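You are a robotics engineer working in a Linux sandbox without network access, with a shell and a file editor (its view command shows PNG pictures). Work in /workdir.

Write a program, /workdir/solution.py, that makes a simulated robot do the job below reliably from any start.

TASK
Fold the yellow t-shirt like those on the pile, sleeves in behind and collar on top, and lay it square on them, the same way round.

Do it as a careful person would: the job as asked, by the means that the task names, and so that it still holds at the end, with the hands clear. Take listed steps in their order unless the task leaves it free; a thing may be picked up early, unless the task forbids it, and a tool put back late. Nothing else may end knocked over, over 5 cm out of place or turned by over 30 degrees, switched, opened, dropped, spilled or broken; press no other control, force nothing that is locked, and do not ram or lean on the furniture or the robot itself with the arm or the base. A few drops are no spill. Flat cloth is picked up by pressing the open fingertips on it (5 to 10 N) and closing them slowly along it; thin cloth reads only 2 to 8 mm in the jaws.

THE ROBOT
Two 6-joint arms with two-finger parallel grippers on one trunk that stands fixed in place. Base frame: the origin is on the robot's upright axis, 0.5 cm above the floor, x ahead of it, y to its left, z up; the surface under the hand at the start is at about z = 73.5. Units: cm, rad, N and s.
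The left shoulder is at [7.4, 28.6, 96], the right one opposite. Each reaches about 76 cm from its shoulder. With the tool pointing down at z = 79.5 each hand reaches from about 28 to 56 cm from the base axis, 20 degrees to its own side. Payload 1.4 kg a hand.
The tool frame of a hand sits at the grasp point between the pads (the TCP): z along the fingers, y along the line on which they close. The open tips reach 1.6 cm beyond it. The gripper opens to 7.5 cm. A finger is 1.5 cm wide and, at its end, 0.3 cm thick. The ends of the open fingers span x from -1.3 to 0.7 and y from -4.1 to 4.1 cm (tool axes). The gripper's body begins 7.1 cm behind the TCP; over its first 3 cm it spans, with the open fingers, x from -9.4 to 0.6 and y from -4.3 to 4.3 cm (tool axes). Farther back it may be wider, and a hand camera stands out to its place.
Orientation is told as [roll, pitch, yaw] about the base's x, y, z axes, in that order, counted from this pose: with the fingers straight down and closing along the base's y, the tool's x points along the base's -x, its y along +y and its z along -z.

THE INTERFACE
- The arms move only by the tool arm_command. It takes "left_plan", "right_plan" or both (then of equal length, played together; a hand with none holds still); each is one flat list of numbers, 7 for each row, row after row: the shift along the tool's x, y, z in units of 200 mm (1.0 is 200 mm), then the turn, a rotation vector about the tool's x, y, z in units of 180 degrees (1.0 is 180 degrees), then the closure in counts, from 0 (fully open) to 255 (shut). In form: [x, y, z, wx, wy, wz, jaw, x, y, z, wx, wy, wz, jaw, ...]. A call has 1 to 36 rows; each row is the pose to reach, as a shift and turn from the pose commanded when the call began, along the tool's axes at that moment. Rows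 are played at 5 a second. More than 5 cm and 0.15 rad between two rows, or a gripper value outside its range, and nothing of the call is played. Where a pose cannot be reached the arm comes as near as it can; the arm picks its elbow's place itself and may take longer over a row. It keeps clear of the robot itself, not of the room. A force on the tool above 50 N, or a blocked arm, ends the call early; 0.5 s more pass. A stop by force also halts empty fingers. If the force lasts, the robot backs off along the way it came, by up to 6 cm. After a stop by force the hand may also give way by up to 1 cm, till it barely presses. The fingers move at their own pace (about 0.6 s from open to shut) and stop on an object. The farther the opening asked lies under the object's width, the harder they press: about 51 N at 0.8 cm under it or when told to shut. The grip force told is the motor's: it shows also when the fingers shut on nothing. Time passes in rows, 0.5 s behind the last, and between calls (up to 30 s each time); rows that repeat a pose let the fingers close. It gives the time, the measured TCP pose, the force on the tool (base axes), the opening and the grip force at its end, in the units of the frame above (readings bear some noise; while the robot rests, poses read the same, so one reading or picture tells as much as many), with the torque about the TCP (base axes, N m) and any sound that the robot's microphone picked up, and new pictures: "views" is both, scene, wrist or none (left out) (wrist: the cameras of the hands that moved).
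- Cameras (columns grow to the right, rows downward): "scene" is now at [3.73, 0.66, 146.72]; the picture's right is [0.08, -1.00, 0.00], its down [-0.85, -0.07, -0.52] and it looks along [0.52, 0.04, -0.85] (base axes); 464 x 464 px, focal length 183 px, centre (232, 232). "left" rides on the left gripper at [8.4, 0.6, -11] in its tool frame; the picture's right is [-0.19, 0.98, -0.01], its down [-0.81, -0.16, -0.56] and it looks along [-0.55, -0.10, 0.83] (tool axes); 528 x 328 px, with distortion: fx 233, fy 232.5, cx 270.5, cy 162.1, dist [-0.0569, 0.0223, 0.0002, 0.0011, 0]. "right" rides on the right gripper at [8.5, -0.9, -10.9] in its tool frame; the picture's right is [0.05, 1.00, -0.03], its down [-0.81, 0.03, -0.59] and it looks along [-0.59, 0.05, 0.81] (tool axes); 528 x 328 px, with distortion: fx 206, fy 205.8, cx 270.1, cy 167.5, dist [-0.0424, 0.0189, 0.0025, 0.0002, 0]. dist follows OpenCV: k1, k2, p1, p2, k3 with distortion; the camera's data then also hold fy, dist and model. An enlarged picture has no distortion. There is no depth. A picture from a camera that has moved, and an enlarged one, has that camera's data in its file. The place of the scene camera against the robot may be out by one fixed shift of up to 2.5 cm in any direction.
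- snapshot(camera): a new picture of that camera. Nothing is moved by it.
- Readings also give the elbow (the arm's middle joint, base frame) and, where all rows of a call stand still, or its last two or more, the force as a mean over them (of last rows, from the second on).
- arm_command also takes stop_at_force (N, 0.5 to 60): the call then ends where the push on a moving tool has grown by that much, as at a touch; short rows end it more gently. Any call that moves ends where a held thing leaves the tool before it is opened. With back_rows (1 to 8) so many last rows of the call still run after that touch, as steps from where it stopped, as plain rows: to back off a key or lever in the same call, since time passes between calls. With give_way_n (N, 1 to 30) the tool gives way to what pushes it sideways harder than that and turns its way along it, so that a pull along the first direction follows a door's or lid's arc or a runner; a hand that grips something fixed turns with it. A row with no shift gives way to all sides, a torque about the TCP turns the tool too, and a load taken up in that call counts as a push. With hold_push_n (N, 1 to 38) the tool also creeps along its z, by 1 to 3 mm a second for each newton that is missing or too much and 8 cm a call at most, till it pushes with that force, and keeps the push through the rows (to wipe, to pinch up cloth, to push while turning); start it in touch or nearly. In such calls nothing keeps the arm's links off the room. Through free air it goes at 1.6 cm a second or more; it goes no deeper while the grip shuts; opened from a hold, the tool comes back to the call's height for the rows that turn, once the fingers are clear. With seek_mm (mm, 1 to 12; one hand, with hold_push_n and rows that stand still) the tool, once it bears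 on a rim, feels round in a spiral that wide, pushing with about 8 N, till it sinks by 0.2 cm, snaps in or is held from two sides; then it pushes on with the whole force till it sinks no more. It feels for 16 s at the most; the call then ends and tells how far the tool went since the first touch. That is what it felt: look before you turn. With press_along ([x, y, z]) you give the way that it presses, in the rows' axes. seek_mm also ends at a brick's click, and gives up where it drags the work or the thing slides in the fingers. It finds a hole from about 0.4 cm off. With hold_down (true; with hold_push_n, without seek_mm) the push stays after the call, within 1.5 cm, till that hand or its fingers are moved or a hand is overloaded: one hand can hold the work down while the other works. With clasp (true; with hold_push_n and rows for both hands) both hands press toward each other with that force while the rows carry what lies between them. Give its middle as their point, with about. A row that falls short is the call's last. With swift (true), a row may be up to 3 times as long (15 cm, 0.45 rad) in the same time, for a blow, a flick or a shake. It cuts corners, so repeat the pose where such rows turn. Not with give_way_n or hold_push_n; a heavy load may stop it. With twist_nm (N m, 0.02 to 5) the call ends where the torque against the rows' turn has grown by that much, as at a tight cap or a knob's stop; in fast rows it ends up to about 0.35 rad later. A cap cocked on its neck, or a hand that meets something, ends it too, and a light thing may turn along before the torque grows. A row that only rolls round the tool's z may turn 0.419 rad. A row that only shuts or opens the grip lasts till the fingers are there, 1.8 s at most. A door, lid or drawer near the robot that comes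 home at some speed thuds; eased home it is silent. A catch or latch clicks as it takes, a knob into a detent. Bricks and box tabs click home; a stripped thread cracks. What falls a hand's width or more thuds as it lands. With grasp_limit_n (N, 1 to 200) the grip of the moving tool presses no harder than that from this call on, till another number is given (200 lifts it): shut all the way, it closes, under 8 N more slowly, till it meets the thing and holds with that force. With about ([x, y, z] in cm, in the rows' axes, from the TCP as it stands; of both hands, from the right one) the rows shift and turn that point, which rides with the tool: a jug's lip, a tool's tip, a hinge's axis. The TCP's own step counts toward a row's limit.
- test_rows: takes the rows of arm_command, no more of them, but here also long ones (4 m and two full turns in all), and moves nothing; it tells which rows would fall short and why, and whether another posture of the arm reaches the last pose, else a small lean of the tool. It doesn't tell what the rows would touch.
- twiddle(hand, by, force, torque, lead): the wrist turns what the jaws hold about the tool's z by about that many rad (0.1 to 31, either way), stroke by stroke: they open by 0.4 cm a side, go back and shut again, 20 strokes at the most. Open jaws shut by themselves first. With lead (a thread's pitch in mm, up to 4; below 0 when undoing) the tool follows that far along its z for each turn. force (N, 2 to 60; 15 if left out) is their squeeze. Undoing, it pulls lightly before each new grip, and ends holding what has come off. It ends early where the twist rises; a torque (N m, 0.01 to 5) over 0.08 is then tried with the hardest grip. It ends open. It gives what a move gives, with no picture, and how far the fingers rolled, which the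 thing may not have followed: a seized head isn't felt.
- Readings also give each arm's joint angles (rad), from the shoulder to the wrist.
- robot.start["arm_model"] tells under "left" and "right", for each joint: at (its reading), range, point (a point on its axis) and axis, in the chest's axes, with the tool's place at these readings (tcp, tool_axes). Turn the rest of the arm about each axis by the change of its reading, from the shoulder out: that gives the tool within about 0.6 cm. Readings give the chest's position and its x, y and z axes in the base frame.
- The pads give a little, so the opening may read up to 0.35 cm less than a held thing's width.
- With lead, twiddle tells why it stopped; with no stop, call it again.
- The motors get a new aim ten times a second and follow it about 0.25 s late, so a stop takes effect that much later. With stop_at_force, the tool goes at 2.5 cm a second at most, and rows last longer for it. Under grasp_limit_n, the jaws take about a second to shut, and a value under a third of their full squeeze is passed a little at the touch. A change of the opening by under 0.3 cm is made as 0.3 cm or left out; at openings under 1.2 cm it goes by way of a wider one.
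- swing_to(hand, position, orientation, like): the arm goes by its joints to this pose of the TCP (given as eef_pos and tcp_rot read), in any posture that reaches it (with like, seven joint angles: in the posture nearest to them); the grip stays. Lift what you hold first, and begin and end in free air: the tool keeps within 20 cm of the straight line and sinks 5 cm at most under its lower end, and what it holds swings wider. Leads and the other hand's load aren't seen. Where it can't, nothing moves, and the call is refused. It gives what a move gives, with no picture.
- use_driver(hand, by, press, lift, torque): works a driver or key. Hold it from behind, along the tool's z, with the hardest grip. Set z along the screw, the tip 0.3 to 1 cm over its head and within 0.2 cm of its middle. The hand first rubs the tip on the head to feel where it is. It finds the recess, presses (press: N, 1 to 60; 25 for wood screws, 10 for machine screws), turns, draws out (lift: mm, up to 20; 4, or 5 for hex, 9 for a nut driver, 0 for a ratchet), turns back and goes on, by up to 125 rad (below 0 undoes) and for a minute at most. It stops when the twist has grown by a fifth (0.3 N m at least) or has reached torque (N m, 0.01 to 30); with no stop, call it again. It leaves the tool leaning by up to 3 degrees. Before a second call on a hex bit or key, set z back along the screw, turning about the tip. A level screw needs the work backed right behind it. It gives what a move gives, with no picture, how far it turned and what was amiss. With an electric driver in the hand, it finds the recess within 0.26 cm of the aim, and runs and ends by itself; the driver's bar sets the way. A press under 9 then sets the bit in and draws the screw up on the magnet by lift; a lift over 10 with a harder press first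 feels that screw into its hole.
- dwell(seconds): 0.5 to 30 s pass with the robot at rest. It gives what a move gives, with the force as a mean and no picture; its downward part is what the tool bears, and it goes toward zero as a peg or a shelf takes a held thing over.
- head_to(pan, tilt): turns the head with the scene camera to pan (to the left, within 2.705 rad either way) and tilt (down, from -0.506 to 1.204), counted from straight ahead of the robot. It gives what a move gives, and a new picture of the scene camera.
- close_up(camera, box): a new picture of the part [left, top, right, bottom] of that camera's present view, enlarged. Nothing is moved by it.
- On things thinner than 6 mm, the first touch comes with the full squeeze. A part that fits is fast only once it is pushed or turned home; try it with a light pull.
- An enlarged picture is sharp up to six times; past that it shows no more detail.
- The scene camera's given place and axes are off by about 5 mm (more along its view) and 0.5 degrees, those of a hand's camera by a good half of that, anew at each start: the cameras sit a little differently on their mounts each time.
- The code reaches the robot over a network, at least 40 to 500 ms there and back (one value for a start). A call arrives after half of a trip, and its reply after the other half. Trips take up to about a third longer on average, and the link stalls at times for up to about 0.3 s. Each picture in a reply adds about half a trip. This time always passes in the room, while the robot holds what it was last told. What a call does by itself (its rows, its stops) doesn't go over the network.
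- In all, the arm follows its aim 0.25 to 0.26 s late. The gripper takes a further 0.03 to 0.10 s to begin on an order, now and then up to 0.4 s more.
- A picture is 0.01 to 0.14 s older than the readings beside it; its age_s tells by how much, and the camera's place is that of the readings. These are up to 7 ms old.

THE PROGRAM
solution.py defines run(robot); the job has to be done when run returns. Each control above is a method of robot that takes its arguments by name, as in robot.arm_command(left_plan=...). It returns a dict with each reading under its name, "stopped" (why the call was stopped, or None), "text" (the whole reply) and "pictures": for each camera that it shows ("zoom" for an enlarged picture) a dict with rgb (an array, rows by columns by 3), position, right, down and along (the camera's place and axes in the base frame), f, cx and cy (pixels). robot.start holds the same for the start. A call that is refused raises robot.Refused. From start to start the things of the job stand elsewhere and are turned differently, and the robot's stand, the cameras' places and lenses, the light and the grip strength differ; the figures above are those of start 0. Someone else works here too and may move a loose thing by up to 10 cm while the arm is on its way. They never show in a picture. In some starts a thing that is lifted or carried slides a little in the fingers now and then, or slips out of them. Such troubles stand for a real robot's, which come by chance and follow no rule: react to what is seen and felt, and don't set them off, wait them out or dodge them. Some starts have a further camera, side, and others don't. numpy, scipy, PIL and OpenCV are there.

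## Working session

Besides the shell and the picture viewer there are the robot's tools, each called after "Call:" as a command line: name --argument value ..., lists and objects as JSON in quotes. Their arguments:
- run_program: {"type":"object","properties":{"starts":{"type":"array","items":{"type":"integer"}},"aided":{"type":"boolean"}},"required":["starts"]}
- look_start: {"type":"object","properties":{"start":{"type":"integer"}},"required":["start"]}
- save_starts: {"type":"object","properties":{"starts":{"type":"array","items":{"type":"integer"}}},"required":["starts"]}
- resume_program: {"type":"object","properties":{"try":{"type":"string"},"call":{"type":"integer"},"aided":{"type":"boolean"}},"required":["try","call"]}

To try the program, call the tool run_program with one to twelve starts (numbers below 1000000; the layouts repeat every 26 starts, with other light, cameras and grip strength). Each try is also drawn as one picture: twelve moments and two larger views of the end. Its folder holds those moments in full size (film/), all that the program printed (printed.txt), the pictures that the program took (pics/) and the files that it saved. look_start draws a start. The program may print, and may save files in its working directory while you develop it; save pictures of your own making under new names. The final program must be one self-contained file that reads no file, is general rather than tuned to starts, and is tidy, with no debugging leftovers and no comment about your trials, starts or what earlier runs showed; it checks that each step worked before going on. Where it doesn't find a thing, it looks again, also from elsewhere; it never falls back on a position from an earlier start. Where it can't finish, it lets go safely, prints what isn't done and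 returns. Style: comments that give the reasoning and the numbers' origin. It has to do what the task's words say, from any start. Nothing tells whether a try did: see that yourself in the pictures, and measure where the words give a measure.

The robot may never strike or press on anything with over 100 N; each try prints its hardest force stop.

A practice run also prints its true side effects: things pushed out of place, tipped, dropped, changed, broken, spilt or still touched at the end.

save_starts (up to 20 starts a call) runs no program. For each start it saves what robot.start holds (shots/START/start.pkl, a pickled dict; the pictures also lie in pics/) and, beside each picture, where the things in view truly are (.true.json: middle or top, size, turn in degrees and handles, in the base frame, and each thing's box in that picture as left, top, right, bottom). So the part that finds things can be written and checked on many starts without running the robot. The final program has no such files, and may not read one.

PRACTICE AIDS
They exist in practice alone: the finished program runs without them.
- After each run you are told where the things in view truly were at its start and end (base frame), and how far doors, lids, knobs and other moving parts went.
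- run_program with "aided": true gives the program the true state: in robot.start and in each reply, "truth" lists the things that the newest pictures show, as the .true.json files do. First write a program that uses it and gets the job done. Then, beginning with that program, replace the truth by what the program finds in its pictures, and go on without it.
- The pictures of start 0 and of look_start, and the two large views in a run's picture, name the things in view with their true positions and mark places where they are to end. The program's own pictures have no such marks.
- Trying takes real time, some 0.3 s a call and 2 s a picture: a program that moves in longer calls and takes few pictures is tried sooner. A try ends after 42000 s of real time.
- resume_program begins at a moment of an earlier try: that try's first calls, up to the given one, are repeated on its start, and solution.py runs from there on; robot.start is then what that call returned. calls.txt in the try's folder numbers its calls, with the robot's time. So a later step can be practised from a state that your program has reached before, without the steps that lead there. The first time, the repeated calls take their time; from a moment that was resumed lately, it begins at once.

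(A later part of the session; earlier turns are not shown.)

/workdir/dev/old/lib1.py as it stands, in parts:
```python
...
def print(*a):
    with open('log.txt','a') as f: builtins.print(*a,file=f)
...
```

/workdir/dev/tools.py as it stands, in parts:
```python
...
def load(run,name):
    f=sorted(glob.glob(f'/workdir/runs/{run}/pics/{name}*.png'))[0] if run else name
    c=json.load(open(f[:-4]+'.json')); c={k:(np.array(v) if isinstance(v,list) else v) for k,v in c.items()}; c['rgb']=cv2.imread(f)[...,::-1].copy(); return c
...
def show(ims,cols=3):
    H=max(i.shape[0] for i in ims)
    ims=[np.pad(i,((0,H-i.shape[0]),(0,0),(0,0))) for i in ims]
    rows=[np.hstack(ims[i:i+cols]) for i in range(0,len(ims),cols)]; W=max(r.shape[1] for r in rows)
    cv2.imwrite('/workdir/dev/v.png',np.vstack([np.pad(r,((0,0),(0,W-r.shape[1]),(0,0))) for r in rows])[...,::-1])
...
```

```bash
cd /workdir/dev; cat dbg.py x2.py mk.sh sum.sh tr.py z.py st.py; ./sum.sh 025 'PILE|EDGES|change|SHIRT'; python tr.py 025 unpatted placed; python z.py 025 6 220 4 placedz
```

```text
# ======== development only
import pickle, time, traceback, builtins, os
np.set_printoptions(precision=1, suppress=True, linewidth=200)
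def log(*a):
    with open('log.txt','a') as f: builtins.print(*a,file=f)
class Spy:
    def __init__(s,robot): s.r=robot; s.start=robot.start; s.Refused=robot.Refused; s.n=0; s.rec=[]; s.t0=time.time(); s.cam=robot.start.get('pictures',{}).get('scene')
    def __getattr__(s,name):
        def f(**kw):
            r=getattr(s.r,name)(**kw); s.n+=1
            tag='/'.join([x.name for x in traceback.extract_stack() if x.name not in('f','move','play')][-2:])
            s.rec.append({**{k:v for k,v in r.items() if k!='pictures'},'n':s.n,'tag':tag,'call':name,'kw':{k:v for k,v in kw.items() if 'plan' not in k}})
            if name=='arm_command':
                o=f'{s.n} {tag} [{time.time()-s.t0:.0f}s t={r["time"]}] {r["stopped"] or ""}'
                for h in HANDS:
                    if h+'_plan' in kw:
                        a=JOB.arm[h]; p,R=a.fingertips(a.angles(r)); o+=f" |{h[0]} {p-UP*getattr(JOB,'table',0)} lean{np.degrees(np.arccos(-R[2,2])):.0f} lev{np.degrees(R[2,1]):.0f} F{np.array(r[h+'_ft_force'])} o{r[h+'_opening']}"
                log(o,[l for l in r['text'].split('\n') if not l.startswith(('left_','right_','time','chest','head')) and 'times;' not in l and 'allow a turn' not in l] or '')
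            return r
        return f
def peek(job,name,P=(45,0),half=30):
    s=job.robot
    if 'head pan, tilt' not in job.reading: return
    if s.cam is None: s.cam=s.snapshot(camera='scene')['pictures']['scene']
    c=s.cam; d=np.array([*P[:2],job.table])-c['position']; z=d@c['along']; u,v=c['f']*(d@c['right'])/z+c['cx'],c['f']*(d@c['down'])/z+c['cy']; r=half*c['f']/z
    r=s.close_up(camera='scene',box=[int(max(0,u-r)),int(max(0,v-r)),int(min(464,u+r)),int(min(464,v+r))])
    keep(job,name,r['pictures']['zoom']['rgb'])
def keep(job,name,im): cv2.imwrite(f'd{job.robot.n:03d}_{name}.jpg',np.uint8(np.clip(im,0,255))[...,::-1])
def side(job,name,P):
    job.go({'left':(job.above(max(P[0],36),-2,7),tool(-1.57,.6),OPEN)}); v=job.look('left'); c,A=v.camera(); q=(np.array([*P[:2],job.table+4])-c)@A; (x,y),_=v.pixels(q); r=15*v.lens[0,0]/q[2]
    keep(job,name,job.robot.close_up(camera='left',box=[int(x-r),int(max(0,y-r*.55)),int(x+r),int(y+r*.55)])['pictures']['zoom']['rgb']); job.aside('left')
def mark(job,name):
    t=[r['truth'] for r in job.robot.rec if r.get('truth')]
    if t: pickle.dump(t[-1],open(f'truth_{name}.pkl','wb'))
    pickle.dump({'n':job.robot.n,'aim':{h:job.arm[h].aim for h in HANDS},'error':{h:job.arm[h].error for h in HANDS},'table':job.table,'half':job.cut.half},open(f'mark_{name}.pkl','wb')); log('MARK',name,job.robot.n)
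def draw(job,name,plan,pts=()):
    num=0; den=1e-9
    for v in plan.views:
        w=(v.sample(v.clear,plan.points)>.99)/np.linalg.norm(plan.points-v.camera()[0],axis=2)**8*40.**8; num=num+v.sample(v.rgb,plan.points)*w[...,None]; den=den+w
    im=np.uint8(num/den[...,None]).copy()
    cv2.drawContours(im,cv2.findContours(np.uint8(plan.patch),cv2.RETR_EXTERNAL,cv2.CHAIN_APPROX_NONE)[0],-1,(255,255,255),1)
    for p in pts: cv2.drawMarker(im,tuple(int(round(x)) for x in ((plan.points[0,0]-p)/plan.CELL)[1::-1]),(255,0,0),0,7,1)
    keep(job,name,im)
def run(robot):
    global JOB,VAR
    spy=Spy(robot)
    VAR=STARTS.get(tuple(robot.start['left_eef_pos'][:2]),int(robot.start['left_eef_pos'][0]*100)%12) if 'arm_model' in robot.start else -1
    try:
        JOB=Job(spy); JOB.work(); JOB.aside('right')
    except Exception as e:
        log(traceback.format_exc()); print('EXC',repr(e))
    pickle.dump(spy.rec,open('log.pkl','wb')); pickle.dump({k:v for k,v in robot.start.items() if k!='pictures'},open('start.pkl','wb'))
STARTS= {(26.86, 4.27): 0, (32.57, 7.96): 1, (35.49, 16.42): 2, (30.75, 13.39): 3, (31.64, 28.26): 4, (30.54, 13.29): 5, (30.35, 13.64): 6, (24.93, 10.76): 7, (26.92, 4.16): 8, (31.41, 10.91): 9, (34.96, 18.08): 10, (35.11, 18.19): 11, (32.19, 8.54): 12, (36.13, 15.66): 13, (26.75, 4.66): 14, (35.78, 16.88): 15, (31.4, 11.17): 16, (32.13, 9.55): 17, (35.4, 17.77): 18, (32.23, 8.47): 19, (36.18, 15.88): 20, (30.84, 12.51): 21, (32.55, 7.9): 22, (29.97, 14.63): 23, (28.6, 17.53): 24, (29.91, 14.93): 25}

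_cr=Job.check_result
def check_result(self):
    try: _cr(self)
    except Failed as e: print(e)
    self.go({'right': (self.above(30, -60, 28), tool(-.5, .2), OPEN)})
    peek(self,'placedz',self.pile.frame.origin*1.05,19)
Job.check_result=check_result
#!/bin/bash
cd /workdir/dev; cat s1.py s2.py s3.py dbg.py $* > ../solution.py; python -m py_compile ../solution.py
for d in $(ls -d ../runs/$1_start* | sort -V); do echo -n "${d##*start}: "; grep -hE '^[A-Z]{3,} ' $d/log.txt | grep -vE "^(MARK|SHIRT${2:+|$2})" | sed -E 's/([0-9]\.[0-9])[0-9]+/\1/g; s/  +/ /g' | tr '\n' ';'; grep -c 'out of reach,' $d/log.txt; done
from replay import *
import sys
np.set_printoptions(precision=1,formatter={'float':lambda x:f'{x:.1f}'})
def get(d,name):
    t=pickle.load(open(d+f'/truth_{name}.pkl','rb')); t=t if isinstance(t,list) else t['things']
    return {x['name'].replace('folded ','').split()[0]:x for x in t}
def ext(x,F):
    c=F.local(np.array(x['corners']))[:,:2]; return np.r_[c[:,0].min(),c[:,0].max(),c[:,1].min(),c[:,1].max()]
for name in sys.argv[2:]:
  print(name); rows=[]
  for d in sorted(glob.glob(f'/workdir/runs/{sys.argv[1]}_start*'),key=lambda d:int(d.split('start')[-1])):
    try: T=get(d,name); y=T['yellow']
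    except Exception: continue
    r=Run(d.split('/')[-1]); P=np.array(y['own_corners']+[y['neck'],y['centre']])
    if name in('placed','patted','unpatted'):
        n=len(glob.glob(d+'/d*_pile.jpg')); plan=Plan(r.before('pile',3,n-1),np.r_[T['teal']['centre'][:2],r.table+3],22,'pile')
        b=min((Block(plan,a) for a in(0,.8)),key=lambda b:np.ptp(b.points[:,:2],axis=0).prod()); F=Block(plan,wrap(b.frame.yaw+collar_scores(plan,b).argmax()*np.pi/2)).frame
        F=Frame([*T['teal']['centre'][:2],T['teal']['centre'][2]+1],F.yaw)
    else:
        plan=Plan(r.before(name,4,-1),np.r_[y['centre'][:2],r.table+1],36); F=Block(plan,{'bundle':0,'flat':0,'creased':np.pi/2,'strip':np.pi/2,'strip2':0,'laid':np.pi/2}[name]).frame; F=Frame(F.at(0,0,-1),F.yaw)
    L=F.local(P); row=np.r_[L[:4,:2].ravel(),L[4],L[5],y['top_z']-F.origin[2],ext(y,F)-ext(T['teal'],F) if 'p' in name and 'strip' not in name else []]; rows.append(row)
    print(d.split('start')[-1].rjust(3),'hem',row[:4],'slv',row[4:8],'neck',row[8:11],'c',row[11:14],'top',row[14:])
  for f in (np.median,np.std): row=f(rows,axis=0); print(f.__name__[:3],'hem',row[:4],'slv',row[4:8],'neck',row[8:11],'c',row[11:14],'top',row[14:])
from replay import *
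import sys
# z.py RUN COLS SIZE ORDERMOD name...
ims=[]; run,cols,S,mod=sys.argv[1],int(sys.argv[2]),int(sys.argv[3]),int(sys.argv[4])
ds=sorted(glob.glob(f'/workdir/runs/{run}_start*'),key=lambda d:(int(d.split('start')[-1])%mod,int(d.split('start')[-1])))
for name in sys.argv[5:]:
  for d in ds:
    f=glob.glob(d+f'/d*_{name}.jpg'); im=np.zeros((S,S,3),np.uint8)
    if f:
        im=cv2.imread(f[0])[...,::-1]; h=im.shape[0]; im=im[int(.06*h):int(.86*h),int(.1*h):int(.9*h)]; im=cv2.resize(im,(S,S),interpolation=cv2.INTER_AREA)
    cv2.putText(im,d.split('start')[-1],(3,14),0,.5,(255,0,0),1); ims.append(im)
show(ims,cols)
from replay import *
import sys
# st.py RUN starts,.. name..
ims=[]
for s in sys.argv[2].split(','):
    for k in sys.argv[3:]:
        f=sorted(glob.glob(f'/workdir/runs/{sys.argv[1]}_start{s}/d*_{k}.jpg'))
        if not f: ims.append(np.zeros((220,220,3),np.uint8)); continue
        im=cv2.imread(f[-1])[...,::-1]
        if im.shape[1]==528: im=im[:300,120:420]
        elif not k.endswith('z'):
            m=largest(im[...,1].astype(int)-im[...,2]>35); r,c=np.int32(ndimage.center_of_mass(m)); h=int((15 if k in('bundle','placed','flat','unpatted') else 23)/.15); im=np.pad(im,((h,h),(h,h),(0,0)))[r:r+2*h,c:c+2*h]
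        im=cv2.resize(im,(220,220),interpolation=cv2.INTER_AREA); cv2.putText(im,s,(3,14),0,.5,(255,0,0),1); ims.append(im)
show(ims,6 if 6%(len(sys.argv)-3)==0 else len(sys.argv)-3)
0: WIDTH 15.3 16.3;BUNDLE 18.3 15.7 -1.4;GRIP [-0.7 0. 0.3] 50 1.5 0.0;PLACED 20.1 17.6 [-0.5 0.6] -5.2;0
1: WIDTH 16.0 16.8;BUNDLE 18.9 16.9 0.3;GRIP [-1.8 -0.2 -0.7] 77 1.5 -0.4;PLACED 19.5 16.4 [0.6 0.2] 4.0;0
2: WIDTH 16.4 16.8;BUNDLE 17.9 17.2 -17.3;GRIP [-1.4 -0.2 -0.8] 50 1.5 -0.5;PLACED 18.8 16.5 [-0.3 -0.2] 5.4;0
3: WIDTH 16.7 17.2;BUNDLE 18.0 16.4 -0.7;GRIP [-1.5 -0.3 -0.1] 77 1.5 1.3;PLACED 19.5 16.4 [1.4 0.2] 3.4;0
5: WIDTH 14.7 15.3;BUNDLE 18.2 15.6 7.8;GRIP [-1.9 -0.1 0.1] 83 1.5 0.0;PLACED 18.9 14.8 [ 0.3 -0.1] 4.2;0
6: WIDTH 16.7 17.2;BUNDLE 18.4 16.9 -1.1;GRIP [-1.2 0.1 -0.3] 39 1.5 0.0;PLACED 19.0 16.8 [ 1.5 -0.4] 1.4;0
8: WIDTH 16.3 17.0;BUNDLE 19.1 17.2 -0.0;GRIP [-1.6 -0.1 -0.6] 43 1.5 -0.7;PLACED 18.8 19.1 [1.1 1. ] -2.5;0
9: WIDTH 16.5 17.4;BUNDLE 18.5 17.3 -1.9;GRIP [-1.6 -0.3 -0.7] 68 1.5 0.1;PLACED 19.8 18.3 [ 0. -0.2] 4.3;0
11: WIDTH 16.3 16.8;BUNDLE 18.5 16.7 -4.2;GRIP [-1.4 -0.3 -0.2] 70 1.5 -0.4;PLACED 19.4 16.2 [ 0.7 -0.9] 7.0;0
12: WIDTH 16.5 17.1;BUNDLE 19.0 16.7 1.8;GRIP [-1.2 -0.1 0.2] 60 1.5 1.1;PLACED 18.8 15.7 [-1. 0.4] 3.7;0
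14: WIDTH 14.4 15.0;BUNDLE 19.0 15.1 0.1;GRIP [-1.6 -0.1 -0.6] 48 1.5 0.4;PLACED 19.3 15.6 [0.6 0.2] 9.0;0
15: WIDTH 16.0 16.7;BUNDLE 19.4 16.8 -5.8;GRIP [-1.4 0.1 -0.2] 72 1.5 -0.0;PLACED 18.8 16.5 [0.2 0.5] 11.5;0
unpatted
  0 hem [9.0 8.9 5.3 -8.5] slv [-1.4 4.4 2.9 -4.7] neck [9.2 -3.2 0.3] c [-0.7 0.1 1.5] top [6.0 1.1 2.1 1.3 0.5]
  1 hem [9.7 6.5 8.0 -3.7] slv [-0.7 5.7 3.0 -4.5] neck [10.7 -0.1 0.1] c [-0.0 -0.1 1.4] top [5.1 2.2 2.3 0.5 2.6]
  2 hem [9.4 6.4 8.3 -3.8] slv [-1.3 4.2 1.4 -5.0] neck [9.0 -0.5 0.6] c [-1.0 -0.6 1.5] top [5.6 1.4 2.3 -0.0 0.8]
  3 hem [10.1 2.8 5.7 -3.0] slv [1.1 1.8 3.6 -4.2] neck [10.0 -1.3 2.0] c [0.3 -0.6 1.9] top [4.5 3.1 2.9 -0.3 -1.4]
  5 hem [7.8 5.2 7.8 -2.0] slv [0.2 3.5 3.0 -6.2] neck [9.9 -0.2 0.9] c [-0.4 -0.7 1.5] top [4.3 1.7 3.1 -0.2 -2.1]
  6 hem [11.4 6.0 8.9 -3.9] slv [0.2 3.3 2.6 -4.3] neck [10.4 -0.7 0.1] c [0.7 -1.0 1.5] top [4.1 2.5 3.8 -0.3 0.2]
  8 hem [9.6 8.7 9.8 -9.3] slv [0.5 3.7 3.7 -4.8] neck [10.2 -2.0 0.2] c [0.6 -0.8 1.4] top [4.6 2.2 -0.1 -0.5 4.0]
  9 hem [7.9 10.4 6.2 -6.4] slv [1.4 5.4 1.5 -3.6] neck [9.9 -0.8 0.3] c [-0.9 0.1 1.3] top [5.2 1.1 2.2 0.7 2.1]
 11 hem [10.0 4.5 8.4 -2.2] slv [-0.6 3.6 3.5 -5.1] neck [10.5 -0.7 2.5] c [0.1 -0.7 1.7] top [4.9 2.6 2.9 -1.5 -1.1]
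 12 hem [7.8 4.5 5.9 -5.7] slv [-3.9 5.4 1.0 -3.8] neck [8.0 -0.1 1.0] c [-2.0 -0.1 1.6] top [5.2 1.0 2.1 1.0 -0.1]
 14 hem [8.0 8.5 8.6 -1.4] slv [1.2 4.6 3.7 -5.7] neck [10.2 -1.5 -0.2] c [-0.2 -0.1 1.5] top [4.8 1.4 4.0 0.6 1.3]
 15 hem [8.3 6.8 10.0 -3.2] slv [-2.9 5.9 3.0 -3.4] neck [9.4 1.2 0.2] c [-0.4 0.1 1.6] top [6.0 1.9 4.4 -0.3 1.6]
med hem [9.2 6.5 8.1 -3.7] slv [-0.2 4.3 3.0 -4.6] neck [10.0 -0.7 0.3] c [-0.3 -0.4 1.5] top [5.0 1.8 2.6 -0.1 0.7]
std hem [1.1 2.1 1.5 2.4] slv [1.6 1.1 0.9 0.8] neck [0.7 1.0 0.8] c [0.7 0.4 0.1] top [0.6 0.7 1.1 0.7 1.7]
placed
  0 hem [9.0 9.2 5.1 -8.9] slv [-1.7 4.5 2.7 -4.8] neck [9.1 -2.5 0.6] c [-1.2 0.1 0.8] top [3.4 -0.9 1.9 1.2 1.2]
  1 hem [9.4 6.5 7.9 -4.1] slv [-0.9 5.7 2.4 -4.8] neck [10.0 -0.3 0.5] c [-0.6 -0.2 0.9] top [3.3 1.2 0.5 0.0 2.5]
  2 hem [9.2 6.3 8.2 -4.2] slv [-1.6 4.4 1.0 -5.4] neck [8.6 -0.8 0.7] c [-1.4 -0.7 0.9] top [3.4 0.3 1.7 -0.1 1.0]
  3 hem [9.7 2.4 5.4 -3.3] slv [1.0 2.3 3.4 -4.3] neck [9.6 -1.4 1.2] c [0.2 -0.4 0.9] top [3.6 2.9 3.5 -0.0 -0.7]
  5 hem [7.8 5.2 7.8 -2.1] slv [0.2 3.7 2.3 -6.2] neck [9.7 -0.2 1.1] c [-0.7 -0.4 0.8] top [3.2 0.8 4.1 -0.2 -1.7]
  6 hem [11.3 6.3 8.8 -4.5] slv [-0.1 4.3 2.5 -4.8] neck [10.3 -1.0 0.1] c [0.6 -1.0 0.7] top [3.1 2.2 3.7 -0.4 0.5]
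  8 hem [9.8 8.9 9.4 -9.5] slv [0.6 4.7 3.1 -3.6] neck [10.3 -0.8 0.2] c [0.4 0.2 0.8] top [4.5 2.6 2.3 -0.6 1.8]
  9 hem [7.5 10.4 6.5 -7.2] slv [1.3 4.9 1.5 -4.5] neck [9.9 -1.6 0.6] c [-1.0 -0.7 0.8] top [3.4 1.0 0.3 -0.2 4.3]
 11 hem [9.8 4.7 8.4 -2.4] slv [-0.8 3.6 3.0 -5.7] neck [10.0 -0.9 1.4] c [-0.2 -0.9 0.9] top [3.5 1.7 1.1 -2.0 1.0]
 12 hem [7.9 5.0 6.2 -6.2] slv [-3.9 5.9 0.8 -4.1] neck [8.0 -0.3 0.7] c [-2.3 0.2 0.7] top [3.5 -0.1 2.2 1.1 0.5]
 14 hem [7.7 8.6 8.6 -1.2] slv [0.9 4.4 3.6 -5.7] neck [10.1 -1.3 0.3] c [-0.3 -0.2 0.8] top [2.8 1.0 1.0 -0.1 3.5]
 15 hem [8.1 7.0 10.0 -3.6] slv [-3.3 6.3 2.5 -3.7] neck [9.0 1.1 0.6] c [-0.9 0.2 0.9] top [4.0 0.1 1.5 -0.4 3.7]
med hem [9.1 6.4 8.0 -4.2] slv [-0.5 4.4 2.5 -4.8] neck [9.8 -0.8 0.6] c [-0.7 -0.3 0.8] top [3.4 1.0 1.8 -0.1 1.1]
std hem [1.1 2.2 1.5 2.5] slv [1.6 1.0 0.8 0.8] neck [0.7 0.8 0.4] c [0.8 0.4 0.1] top [0.4 1.1 1.2 0.8 1.7]
```

View /workdir/dev/v.png

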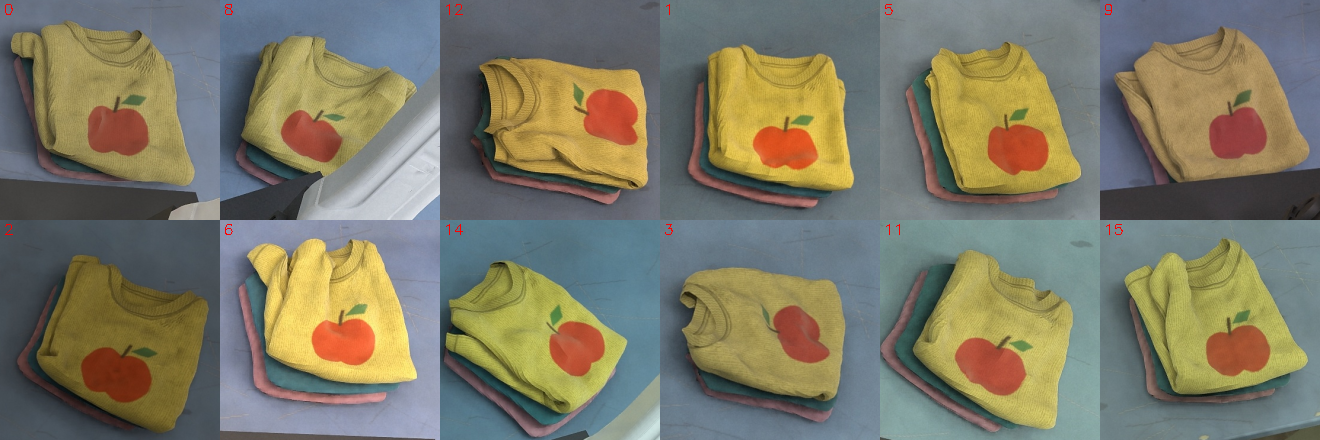

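```bash
cd /workdir/dev; python tr.py 025 strip strip2 bundle; python z.py 025 6 220 4 bundlez
```

```text
strip
  0 hem [-19.2 -5.4 -19.8 2.0] slv [10.0 -5.1 11.1 4.0] neck [17.9 1.3 0.2] c [0.5 -1.2 0.9] top [3.4]
  1 hem [-19.6 -2.3 -17.8 2.2] slv [9.8 -3.5 11.3 5.5] neck [18.7 1.6 0.4] c [0.9 0.8 1.0] top [3.5]
  2 hem [-19.0 -3.5 -17.5 3.7] slv [10.5 -2.0 11.2 6.6] neck [19.2 2.6 0.9] c [1.5 1.8 1.5] top [3.8]
  3 hem [-18.6 -3.2 -18.3 4.5] slv [11.0 -2.7 12.3 4.7] neck [18.7 1.1 0.9] c [1.5 0.6 1.4] top [3.4]
  5 hem [-18.8 -1.5 -18.2 3.4] slv [11.1 -3.0 11.6 7.8] neck [19.0 2.3 1.0] c [1.6 1.8 1.5] top [4.5]
  6 hem [-18.0 -4.8 -17.5 2.7] slv [10.9 -4.8 12.5 3.8] neck [19.4 0.6 1.1] c [2.0 -0.4 1.6] top [3.5]
  8 hem [-19.1 -2.9 -18.7 4.3] slv [10.4 -4.0 12.1 5.3] neck [18.6 2.2 0.5] c [1.1 0.9 1.1] top [4.5]
  9 hem [-18.6 -4.5 -17.7 2.3] slv [11.8 -3.9 12.0 4.3] neck [19.3 1.8 0.5] c [1.7 0.5 1.0] top [3.2]
 11 hem [-18.8 -1.9 -16.5 2.0] slv [10.6 -2.7 12.5 5.6] neck [19.1 1.2 1.0] c [1.7 1.0 1.5] top [3.7]
 12 hem [-18.2 -2.6 -18.5 4.7] slv [10.4 -3.6 12.1 5.8] neck [19.0 2.3 1.1] c [1.6 1.0 1.6] top [3.4]
 14 hem [-18.3 -2.8 -16.7 1.7] slv [12.4 -3.0 12.5 6.8] neck [19.8 3.0 0.8] c [2.4 1.1 1.4] top [4.7]
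 15 hem [-18.6 -3.3 -18.2 2.4] slv [10.5 -5.3 11.6 4.4] neck [19.2 1.0 0.8] c [1.6 -0.1 1.4] top [3.5]
med hem [-18.7 -3.1 -18.0 2.6] slv [10.6 -3.5 12.0 5.4] neck [19.1 1.7 0.8] c [1.6 0.8 1.4] top [3.5]
std hem [0.4 1.1 0.8 1.0] slv [0.7 1.0 0.5 1.2] neck [0.5 0.7 0.3] c [0.5 0.8 0.2] top [0.5]
strip2
  0 hem [-16.5 -4.6 -16.4 2.5] slv [11.3 -4.0 14.6 4.3] neck [21.1 1.0 0.2] c [3.6 -0.5 0.7] top [3.1]
  1 hem [-19.6 -2.9 -18.0 1.4] slv [8.9 -4.4 11.2 4.0] neck [18.3 0.2 0.4] c [0.7 -0.4 0.9] top [3.4]
  2 hem [-20.6 -4.4 -19.0 2.5] slv [8.4 -3.3 9.9 5.2] neck [17.7 1.2 0.9] c [-0.0 0.6 1.4] top [3.3]
  3 hem [-19.3 -3.0 -18.0 0.8] slv [9.4 -3.2 11.6 3.6] neck [18.0 -0.5 0.9] c [0.8 -0.4 1.4] top [3.5]
  5 hem [-19.9 -2.7 -19.5 0.3] slv [8.9 -4.2 9.6 5.7] neck [17.2 0.5 1.0] c [-0.1 -0.0 1.5] top [4.6]
  6 hem [-18.6 -3.7 -17.4 3.3] slv [10.0 -3.4 12.4 4.8] neck [19.3 1.3 1.1] c [1.8 0.8 1.6] top [3.9]
  8 hem [-19.4 -3.1 -18.7 3.5] slv [9.0 -4.4 11.3 4.2] neck [18.3 0.9 0.5] c [0.7 0.1 1.0] top [2.9]
  9 hem [-19.2 -4.8 -18.0 2.3] slv [10.2 -3.4 11.5 4.0] neck [18.6 1.3 0.5] c [1.1 0.4 0.9] top [3.4]
 11 hem [-19.6 -2.7 -17.7 1.0] slv [8.6 -3.4 11.1 4.6] neck [17.8 0.4 1.0] c [0.5 0.2 1.5] top [3.9]
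 12 hem [-19.1 -2.9 -19.3 2.9] slv [8.1 -4.5 10.9 4.7] neck [17.9 0.8 1.1] c [0.4 -0.1 1.6] top [3.4]
 14 hem [-19.7 -2.8 -17.9 0.7] slv [10.3 -3.0 10.8 6.5] neck [18.0 2.4 0.8] c [0.6 0.8 1.4] top [4.4]
 15 hem [-18.7 -2.0 -18.2 3.0] slv [9.4 -4.8 11.5 5.0] neck [19.0 1.3 0.8] c [1.5 0.4 1.3] top [3.2]
med hem [-19.4 -3.0 -18.0 2.4] slv [9.2 -3.7 11.3 4.6] neck [18.2 1.0 0.8] c [0.7 0.1 1.4] top [3.4]
std hem [1.0 0.8 0.8 1.1] slv [0.9 0.6 1.2 0.8] neck [1.0 0.7 0.3] c [0.9 0.4 0.3] top [0.5]
bundle
  0 hem [11.2 -3.8 10.4 3.3] slv [0.1 -4.1 2.6 4.4] neck [9.4 1.7 0.2] c [0.3 -0.5 1.3] top [3.6]
  1 hem [9.0 -3.0 8.1 1.6] slv [-2.3 -5.2 -0.4 4.1] neck [6.9 0.3 0.4] c [-2.2 -0.3 1.4] top [3.9]
  2 hem [8.6 -4.0 7.7 3.3] slv [-2.3 -4.3 -1.2 4.6] neck [6.6 0.7 0.9] c [-2.6 0.1 2.0] top [4.4]
  3 hem [9.7 -1.2 4.9 2.9] slv [0.1 -2.9 1.3 4.0] neck [7.9 0.5 0.9] c [-1.1 -0.2 2.0] top [5.3]
  5 hem [7.8 -1.9 6.9 -0.1] slv [-1.3 -3.7 -1.1 6.3] neck [6.5 0.9 1.0] c [-2.6 0.1 2.0] top [4.9]
  6 hem [11.1 -2.3 9.5 4.0] slv [-0.2 -3.6 1.7 4.8] neck [8.8 1.6 1.1] c [-0.2 0.8 2.1] top [4.4]
  8 hem [9.1 -3.8 8.5 4.1] slv [-2.2 -4.6 0.3 4.1] neck [7.0 0.5 0.5] c [-2.1 0.3 1.5] top [3.9]
  9 hem [9.1 -3.8 8.8 3.1] slv [-0.0 -4.0 0.8 4.1] neck [7.9 1.7 0.4] c [-1.2 0.6 1.4] top [3.7]
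 11 hem [9.9 -1.8 7.2 1.1] slv [-1.8 -4.1 -0.2 4.7] neck [6.7 0.8 1.0] c [-2.0 0.3 2.0] top [4.6]
 12 hem [10.0 -3.5 8.2 2.8] slv [-2.6 -5.2 -0.4 4.7] neck [6.7 1.2 1.1] c [-2.0 -0.4 2.1] top [4.7]
 14 hem [9.4 -2.0 8.3 2.2] slv [-0.0 -2.8 -0.5 6.4] neck [6.8 2.5 0.8] c [-1.9 1.0 2.0] top [4.4]
 15 hem [9.7 -1.8 9.3 3.3] slv [-2.0 -5.2 -0.1 4.9] neck [7.3 1.1 0.8] c [-1.5 0.4 1.8] top [3.9]
med hem [9.5 -2.6 8.3 3.0] slv [-1.6 -4.1 -0.1 4.7] neck [6.9 1.0 0.8] c [-1.9 0.2 2.0] top [4.4]
std hem [0.9 1.0 1.4 1.2] slv [1.1 0.8 1.1 0.8] neck [0.9 0.6 0.3] c [0.9 0.4 0.3] top [0.5]
```

View /workdir/dev/v.png

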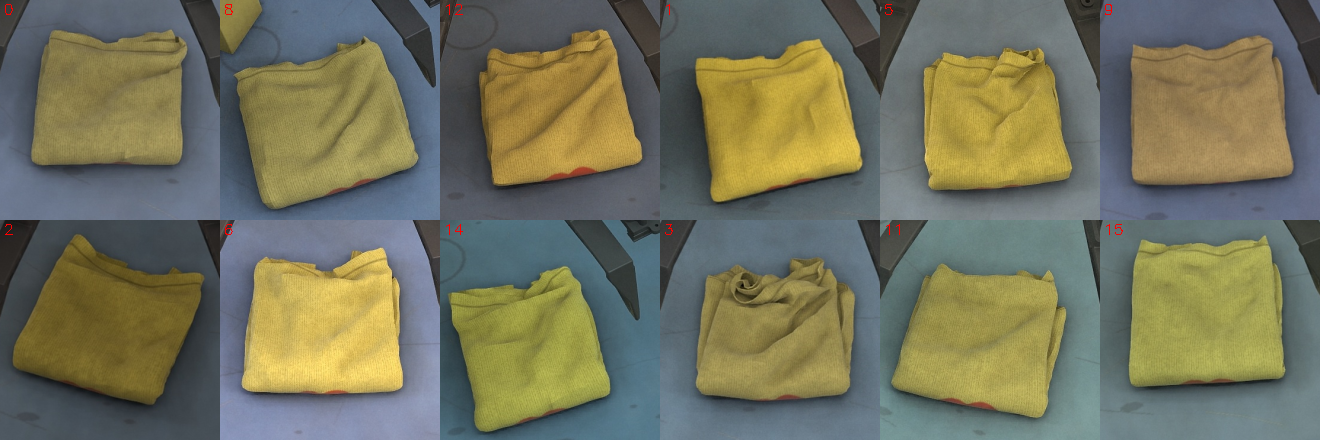

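```bash
cd /workdir/dev; cat replay.py | head -60; python - <<'E'
from replay import *
ims=[]
for s in (0,8,9,6,14,15,1,2,11):
    f=glob.glob(f'/workdir/runs/025_start{s}/d*_hang.jpg')[0]
    im=cv2.imread(f)[...,::-1][:,100:440].copy(); cv2.putText(im,str(s),(3,14),0,.5,(255,0,0),1); ims.append(im)
    t=pickle.load(open(f'/workdir/runs/025_start{s}/truth_hang.pkl','rb')); t=t if isinstance(t,list) else t['things']
    y=[x for x in t if 'yellow' in x['name']][0]; P=np.array(y['own_corners']+[y['neck']]); print(s, np.round(np.linalg.norm(P[0]-P[1]),1), np.round(P[:,2]-y['top_z'],1))
show(ims,3)
E
```

```text
import glob,json,pickle,os
for f in ('s1.py','s2.py'): exec(open('/workdir/dev/'+f).read())
from tools import show
np.set_printoptions(precision=2,suppress=True,linewidth=200)
class Run:
    def __init__(s,name):
        s.d=f'/workdir/runs/{name}/'; s.start=pickle.load(open(s.d+'start.pkl','rb')); s.rec=pickle.load(open(s.d+'log.pkl','rb'))
        s.arm={h:Arm(s.start,h) for h in HANDS}
        m=pickle.load(open(sorted(glob.glob(s.d+'mark_*.pkl'))[0],'rb')); s.table=m['table']; s.cut=Cut(m['half'])
        for h in HANDS: s.arm[h].error=m['error'][h]
        s.shots=[]; reading=dict(s.start)
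        files={h:sorted(glob.glob(s.d+f'pics/*_{h}.png'))[1:] for h in HANDS}
        for r in s.rec:
            if r['call']=='arm_command': reading={**reading,**r}
            if r['call']=='snapshot' and r['kw']['camera'] in HANDS: s.shots.append((r['n'],r['tag'],r['kw']['camera'],files[r['kw']['camera']].pop(0),reading))
    def view(s,shot):
        n,tag,h,f,reading=shot; c=json.load(open(f[:-4]+'.json')); c['rgb']=cv2.imread(f)[...,::-1].copy(); return View(c,reading,s.arm[h])
    def before(s,name,k,i=0):
        n=int(os.path.basename(sorted(glob.glob(s.d+f'd[0-9][0-9][0-9]_{name}.jpg'))[i])[1:4])
        return [s.view(x) for x in [x for x in s.shots if x[0]<=n][-k:]]
def picture(plan):
    return np.uint8(np.dstack([plan.share(lambda v:v.rgb[...,i]) for i in range(3)])).copy()
def dot(im,plan,p,col=(255,0,0)): cv2.drawMarker(im,tuple(int(round(x)) for x in ((plan.points[0,0]-p)/plan.CELL)[1::-1]),col,0,7,1)
0 12.2 [-21.1 -17.4  -9.1 -12.4 -19.4]
8 10.8 [-21.2 -20.4  -9.8 -12.6 -19.4]
9 9.7 [-19.6 -17.8 -11.5 -11.7 -19.3]
6 8.9 [-22.  -19.1  -9.4 -11.2 -18.9]
14 7.8 [-20.2 -19.3 -12.  -12.9 -20.1]
15 6.6 [-19.1 -19.8  -8.  -11.8 -18.7]
1 7.9 [-19.8 -17.6  -9.1 -11.4 -20. ]
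2 7.8 [-20.3 -18.6  -9.2 -10.8 -18.9]
11 4.8 [-19.6 -17.3  -8.8 -11.2 -18.1]
```

View /workdir/dev/v.png

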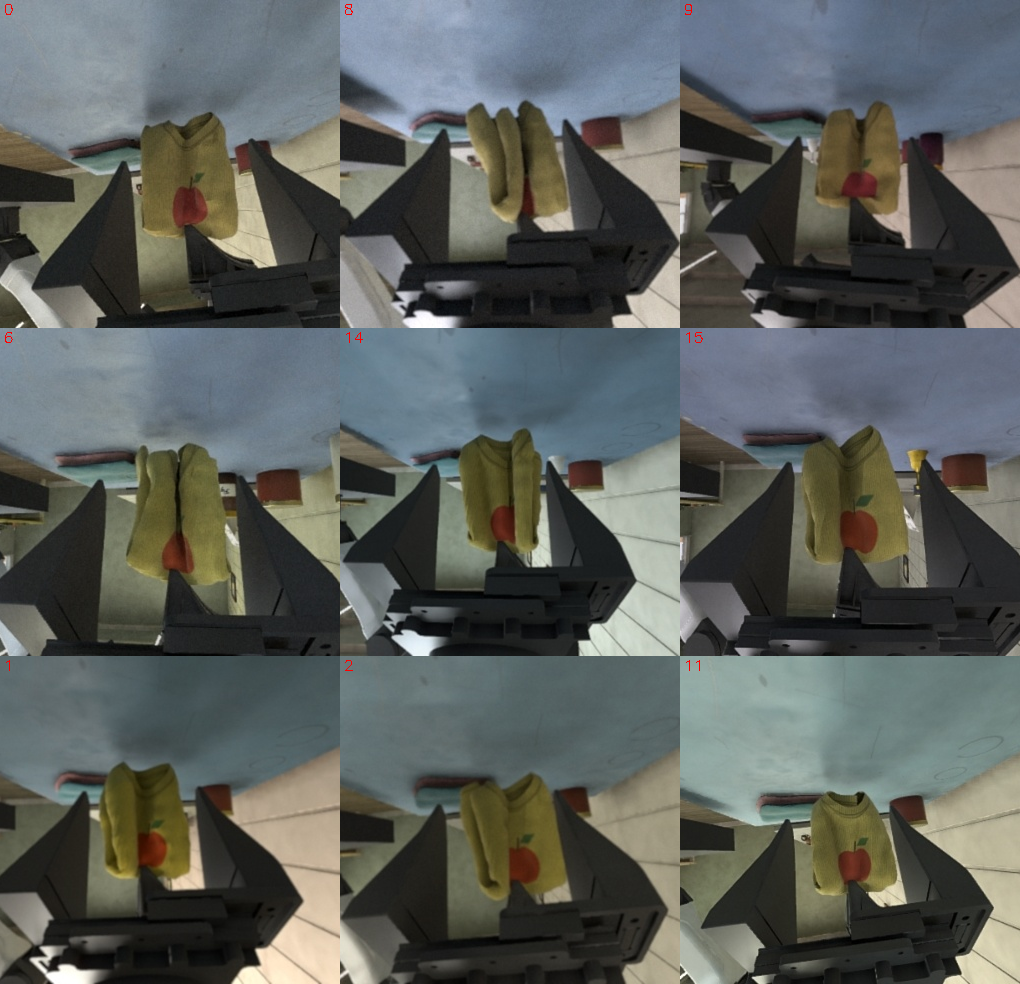

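```bash
cd /workdir/dev; cat crop.py; python crop.py 025 4 placed
```

```text
from replay import *
import sys
ims=[]
for name,half in [(n,15) for n in sys.argv[3:]]:
  for d in sorted(glob.glob(f'/workdir/runs/{sys.argv[1]}_start*')):
    f=glob.glob(d+f'/d*_{name}.jpg'); im=np.zeros((240,240,3),np.uint8)
    if f:
        im=cv2.imread(f[-1])[...,::-1]; m=largest(im[...,1].astype(int)-im[...,2]>35); r,c=np.int32(ndimage.center_of_mass(m)); h=int(half/.15); im=np.pad(im,((h,h),(h,h),(0,0)))[r:r+2*h,c:c+2*h]; im=cv2.resize(im,(240,240),interpolation=cv2.INTER_CUBIC)
    cv2.putText(im,d.split('start')[-1],(3,14),0,.5,(255,0,0),1); ims.append(im)
show(ims,int(sys.argv[2]))
```

View /workdir/dev/v.png

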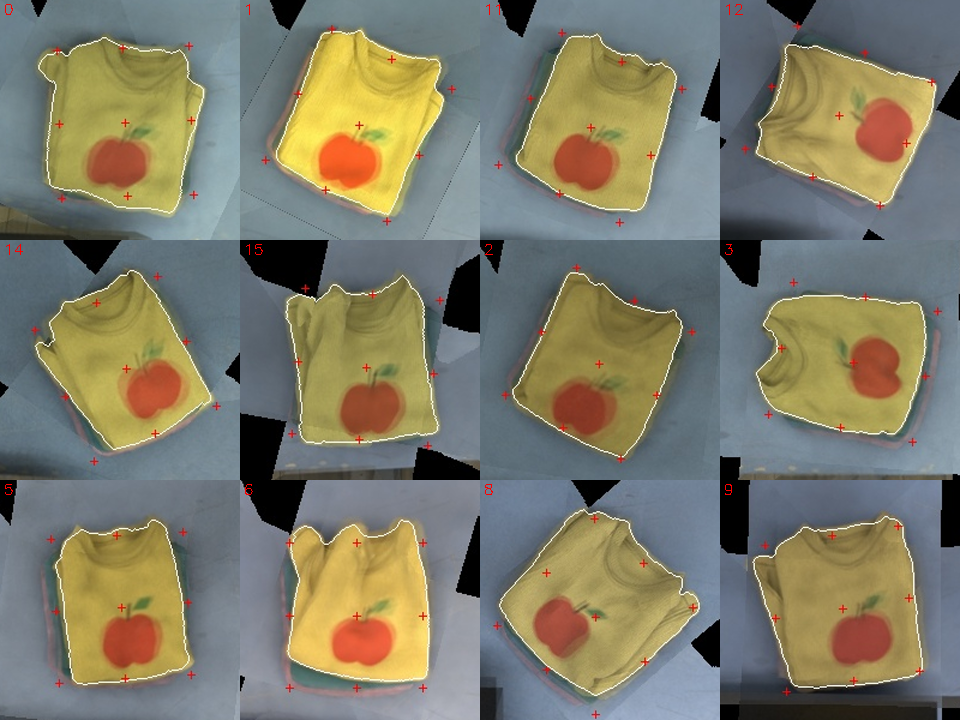

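```bash
cd /workdir/dev
cp s3.py old/s3_025.py; python st.py 025 0,8,6,15,11,2 down unpatted placed; grep -E "lay|haul" ../runs/025_start6/log.txt | tail -8 | cut -c1-150; tail -3 ../runs/025_start6/log.txt | cut -c1-150; grep MARK ../runs/025_start6/log.txt | tr '\n' ' '
```

```text
134 fold_over/haul [1014s t=180.3]  |l [59.7  7.   4.6] lean31 lev18 F[-0.9 -0.6  0.2] o0.31 |r [59.9 -6.1  4.5] lean31 lev-18 F[0.1 0.3 0.4] o0.31 
166 lay_on_pile/pinch [1203s t=226.0]  |r [47.3  0.9  0.7] lean5 lev-5 F[1.3 2.  9.3] o0.39 
167 lay_on_pile/haul [1251s t=229.2]  |r [51.3  0.5 21.3] lean23 lev-18 F[ 0.4  0.6 -1.4] o0.39 
168 lay_on_pile/haul [1297s t=232.2]  |r [ 48.1 -19.7  22. ] lean8 lev2 F[1.2 0.9 0.2] o0.39 
169 lay_on_pile/go [1334s t=234.8]  |l [48.3  4.7 14. ] lean45 lev0 F[-3.4  2.1 -0.5] o7.5 
172 lay_on_pile/haul [1415s t=240.5]  |r [ 45.  -39.8  22.3] lean1 lev1 F[ 0.2 -0.8 -0.1] o0.36 
176 lay/haul [1557s t=246.9]  |r [ 26.  -39.9   9. ] lean9 lev9 F[-0.4 -0.3 -0.9] o0.36 
178 lay_on_pile/lay [1578s t=249.0]  |r [ 21.3 -40.2  14. ] lean4 lev3 F[ 0.9 -0.7  0.5] o4.98 
PLACED 19.098652740201793 16.84548827328438 [ 1.5 -0.4] 1.487778786989433
195 check_result/go [1983s t=297.2]  |r [ 29.9 -59.7  28. ] lean12 lev-1 F[-1.8  4.  -3. ] o7.48 
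197 aside/go [1985s t=299.9]  |r [ 32.  -34.3  24. ] lean11 lev0 F[ 1.9 -0.5  2.1] o7.48 
MARK turned 64 MARK laid 83 MARK strip 101 MARK creased 110 MARK strip2 125 MARK bundle 144 MARK hang 170 MARK unpatted 184 MARK placed 194 
```

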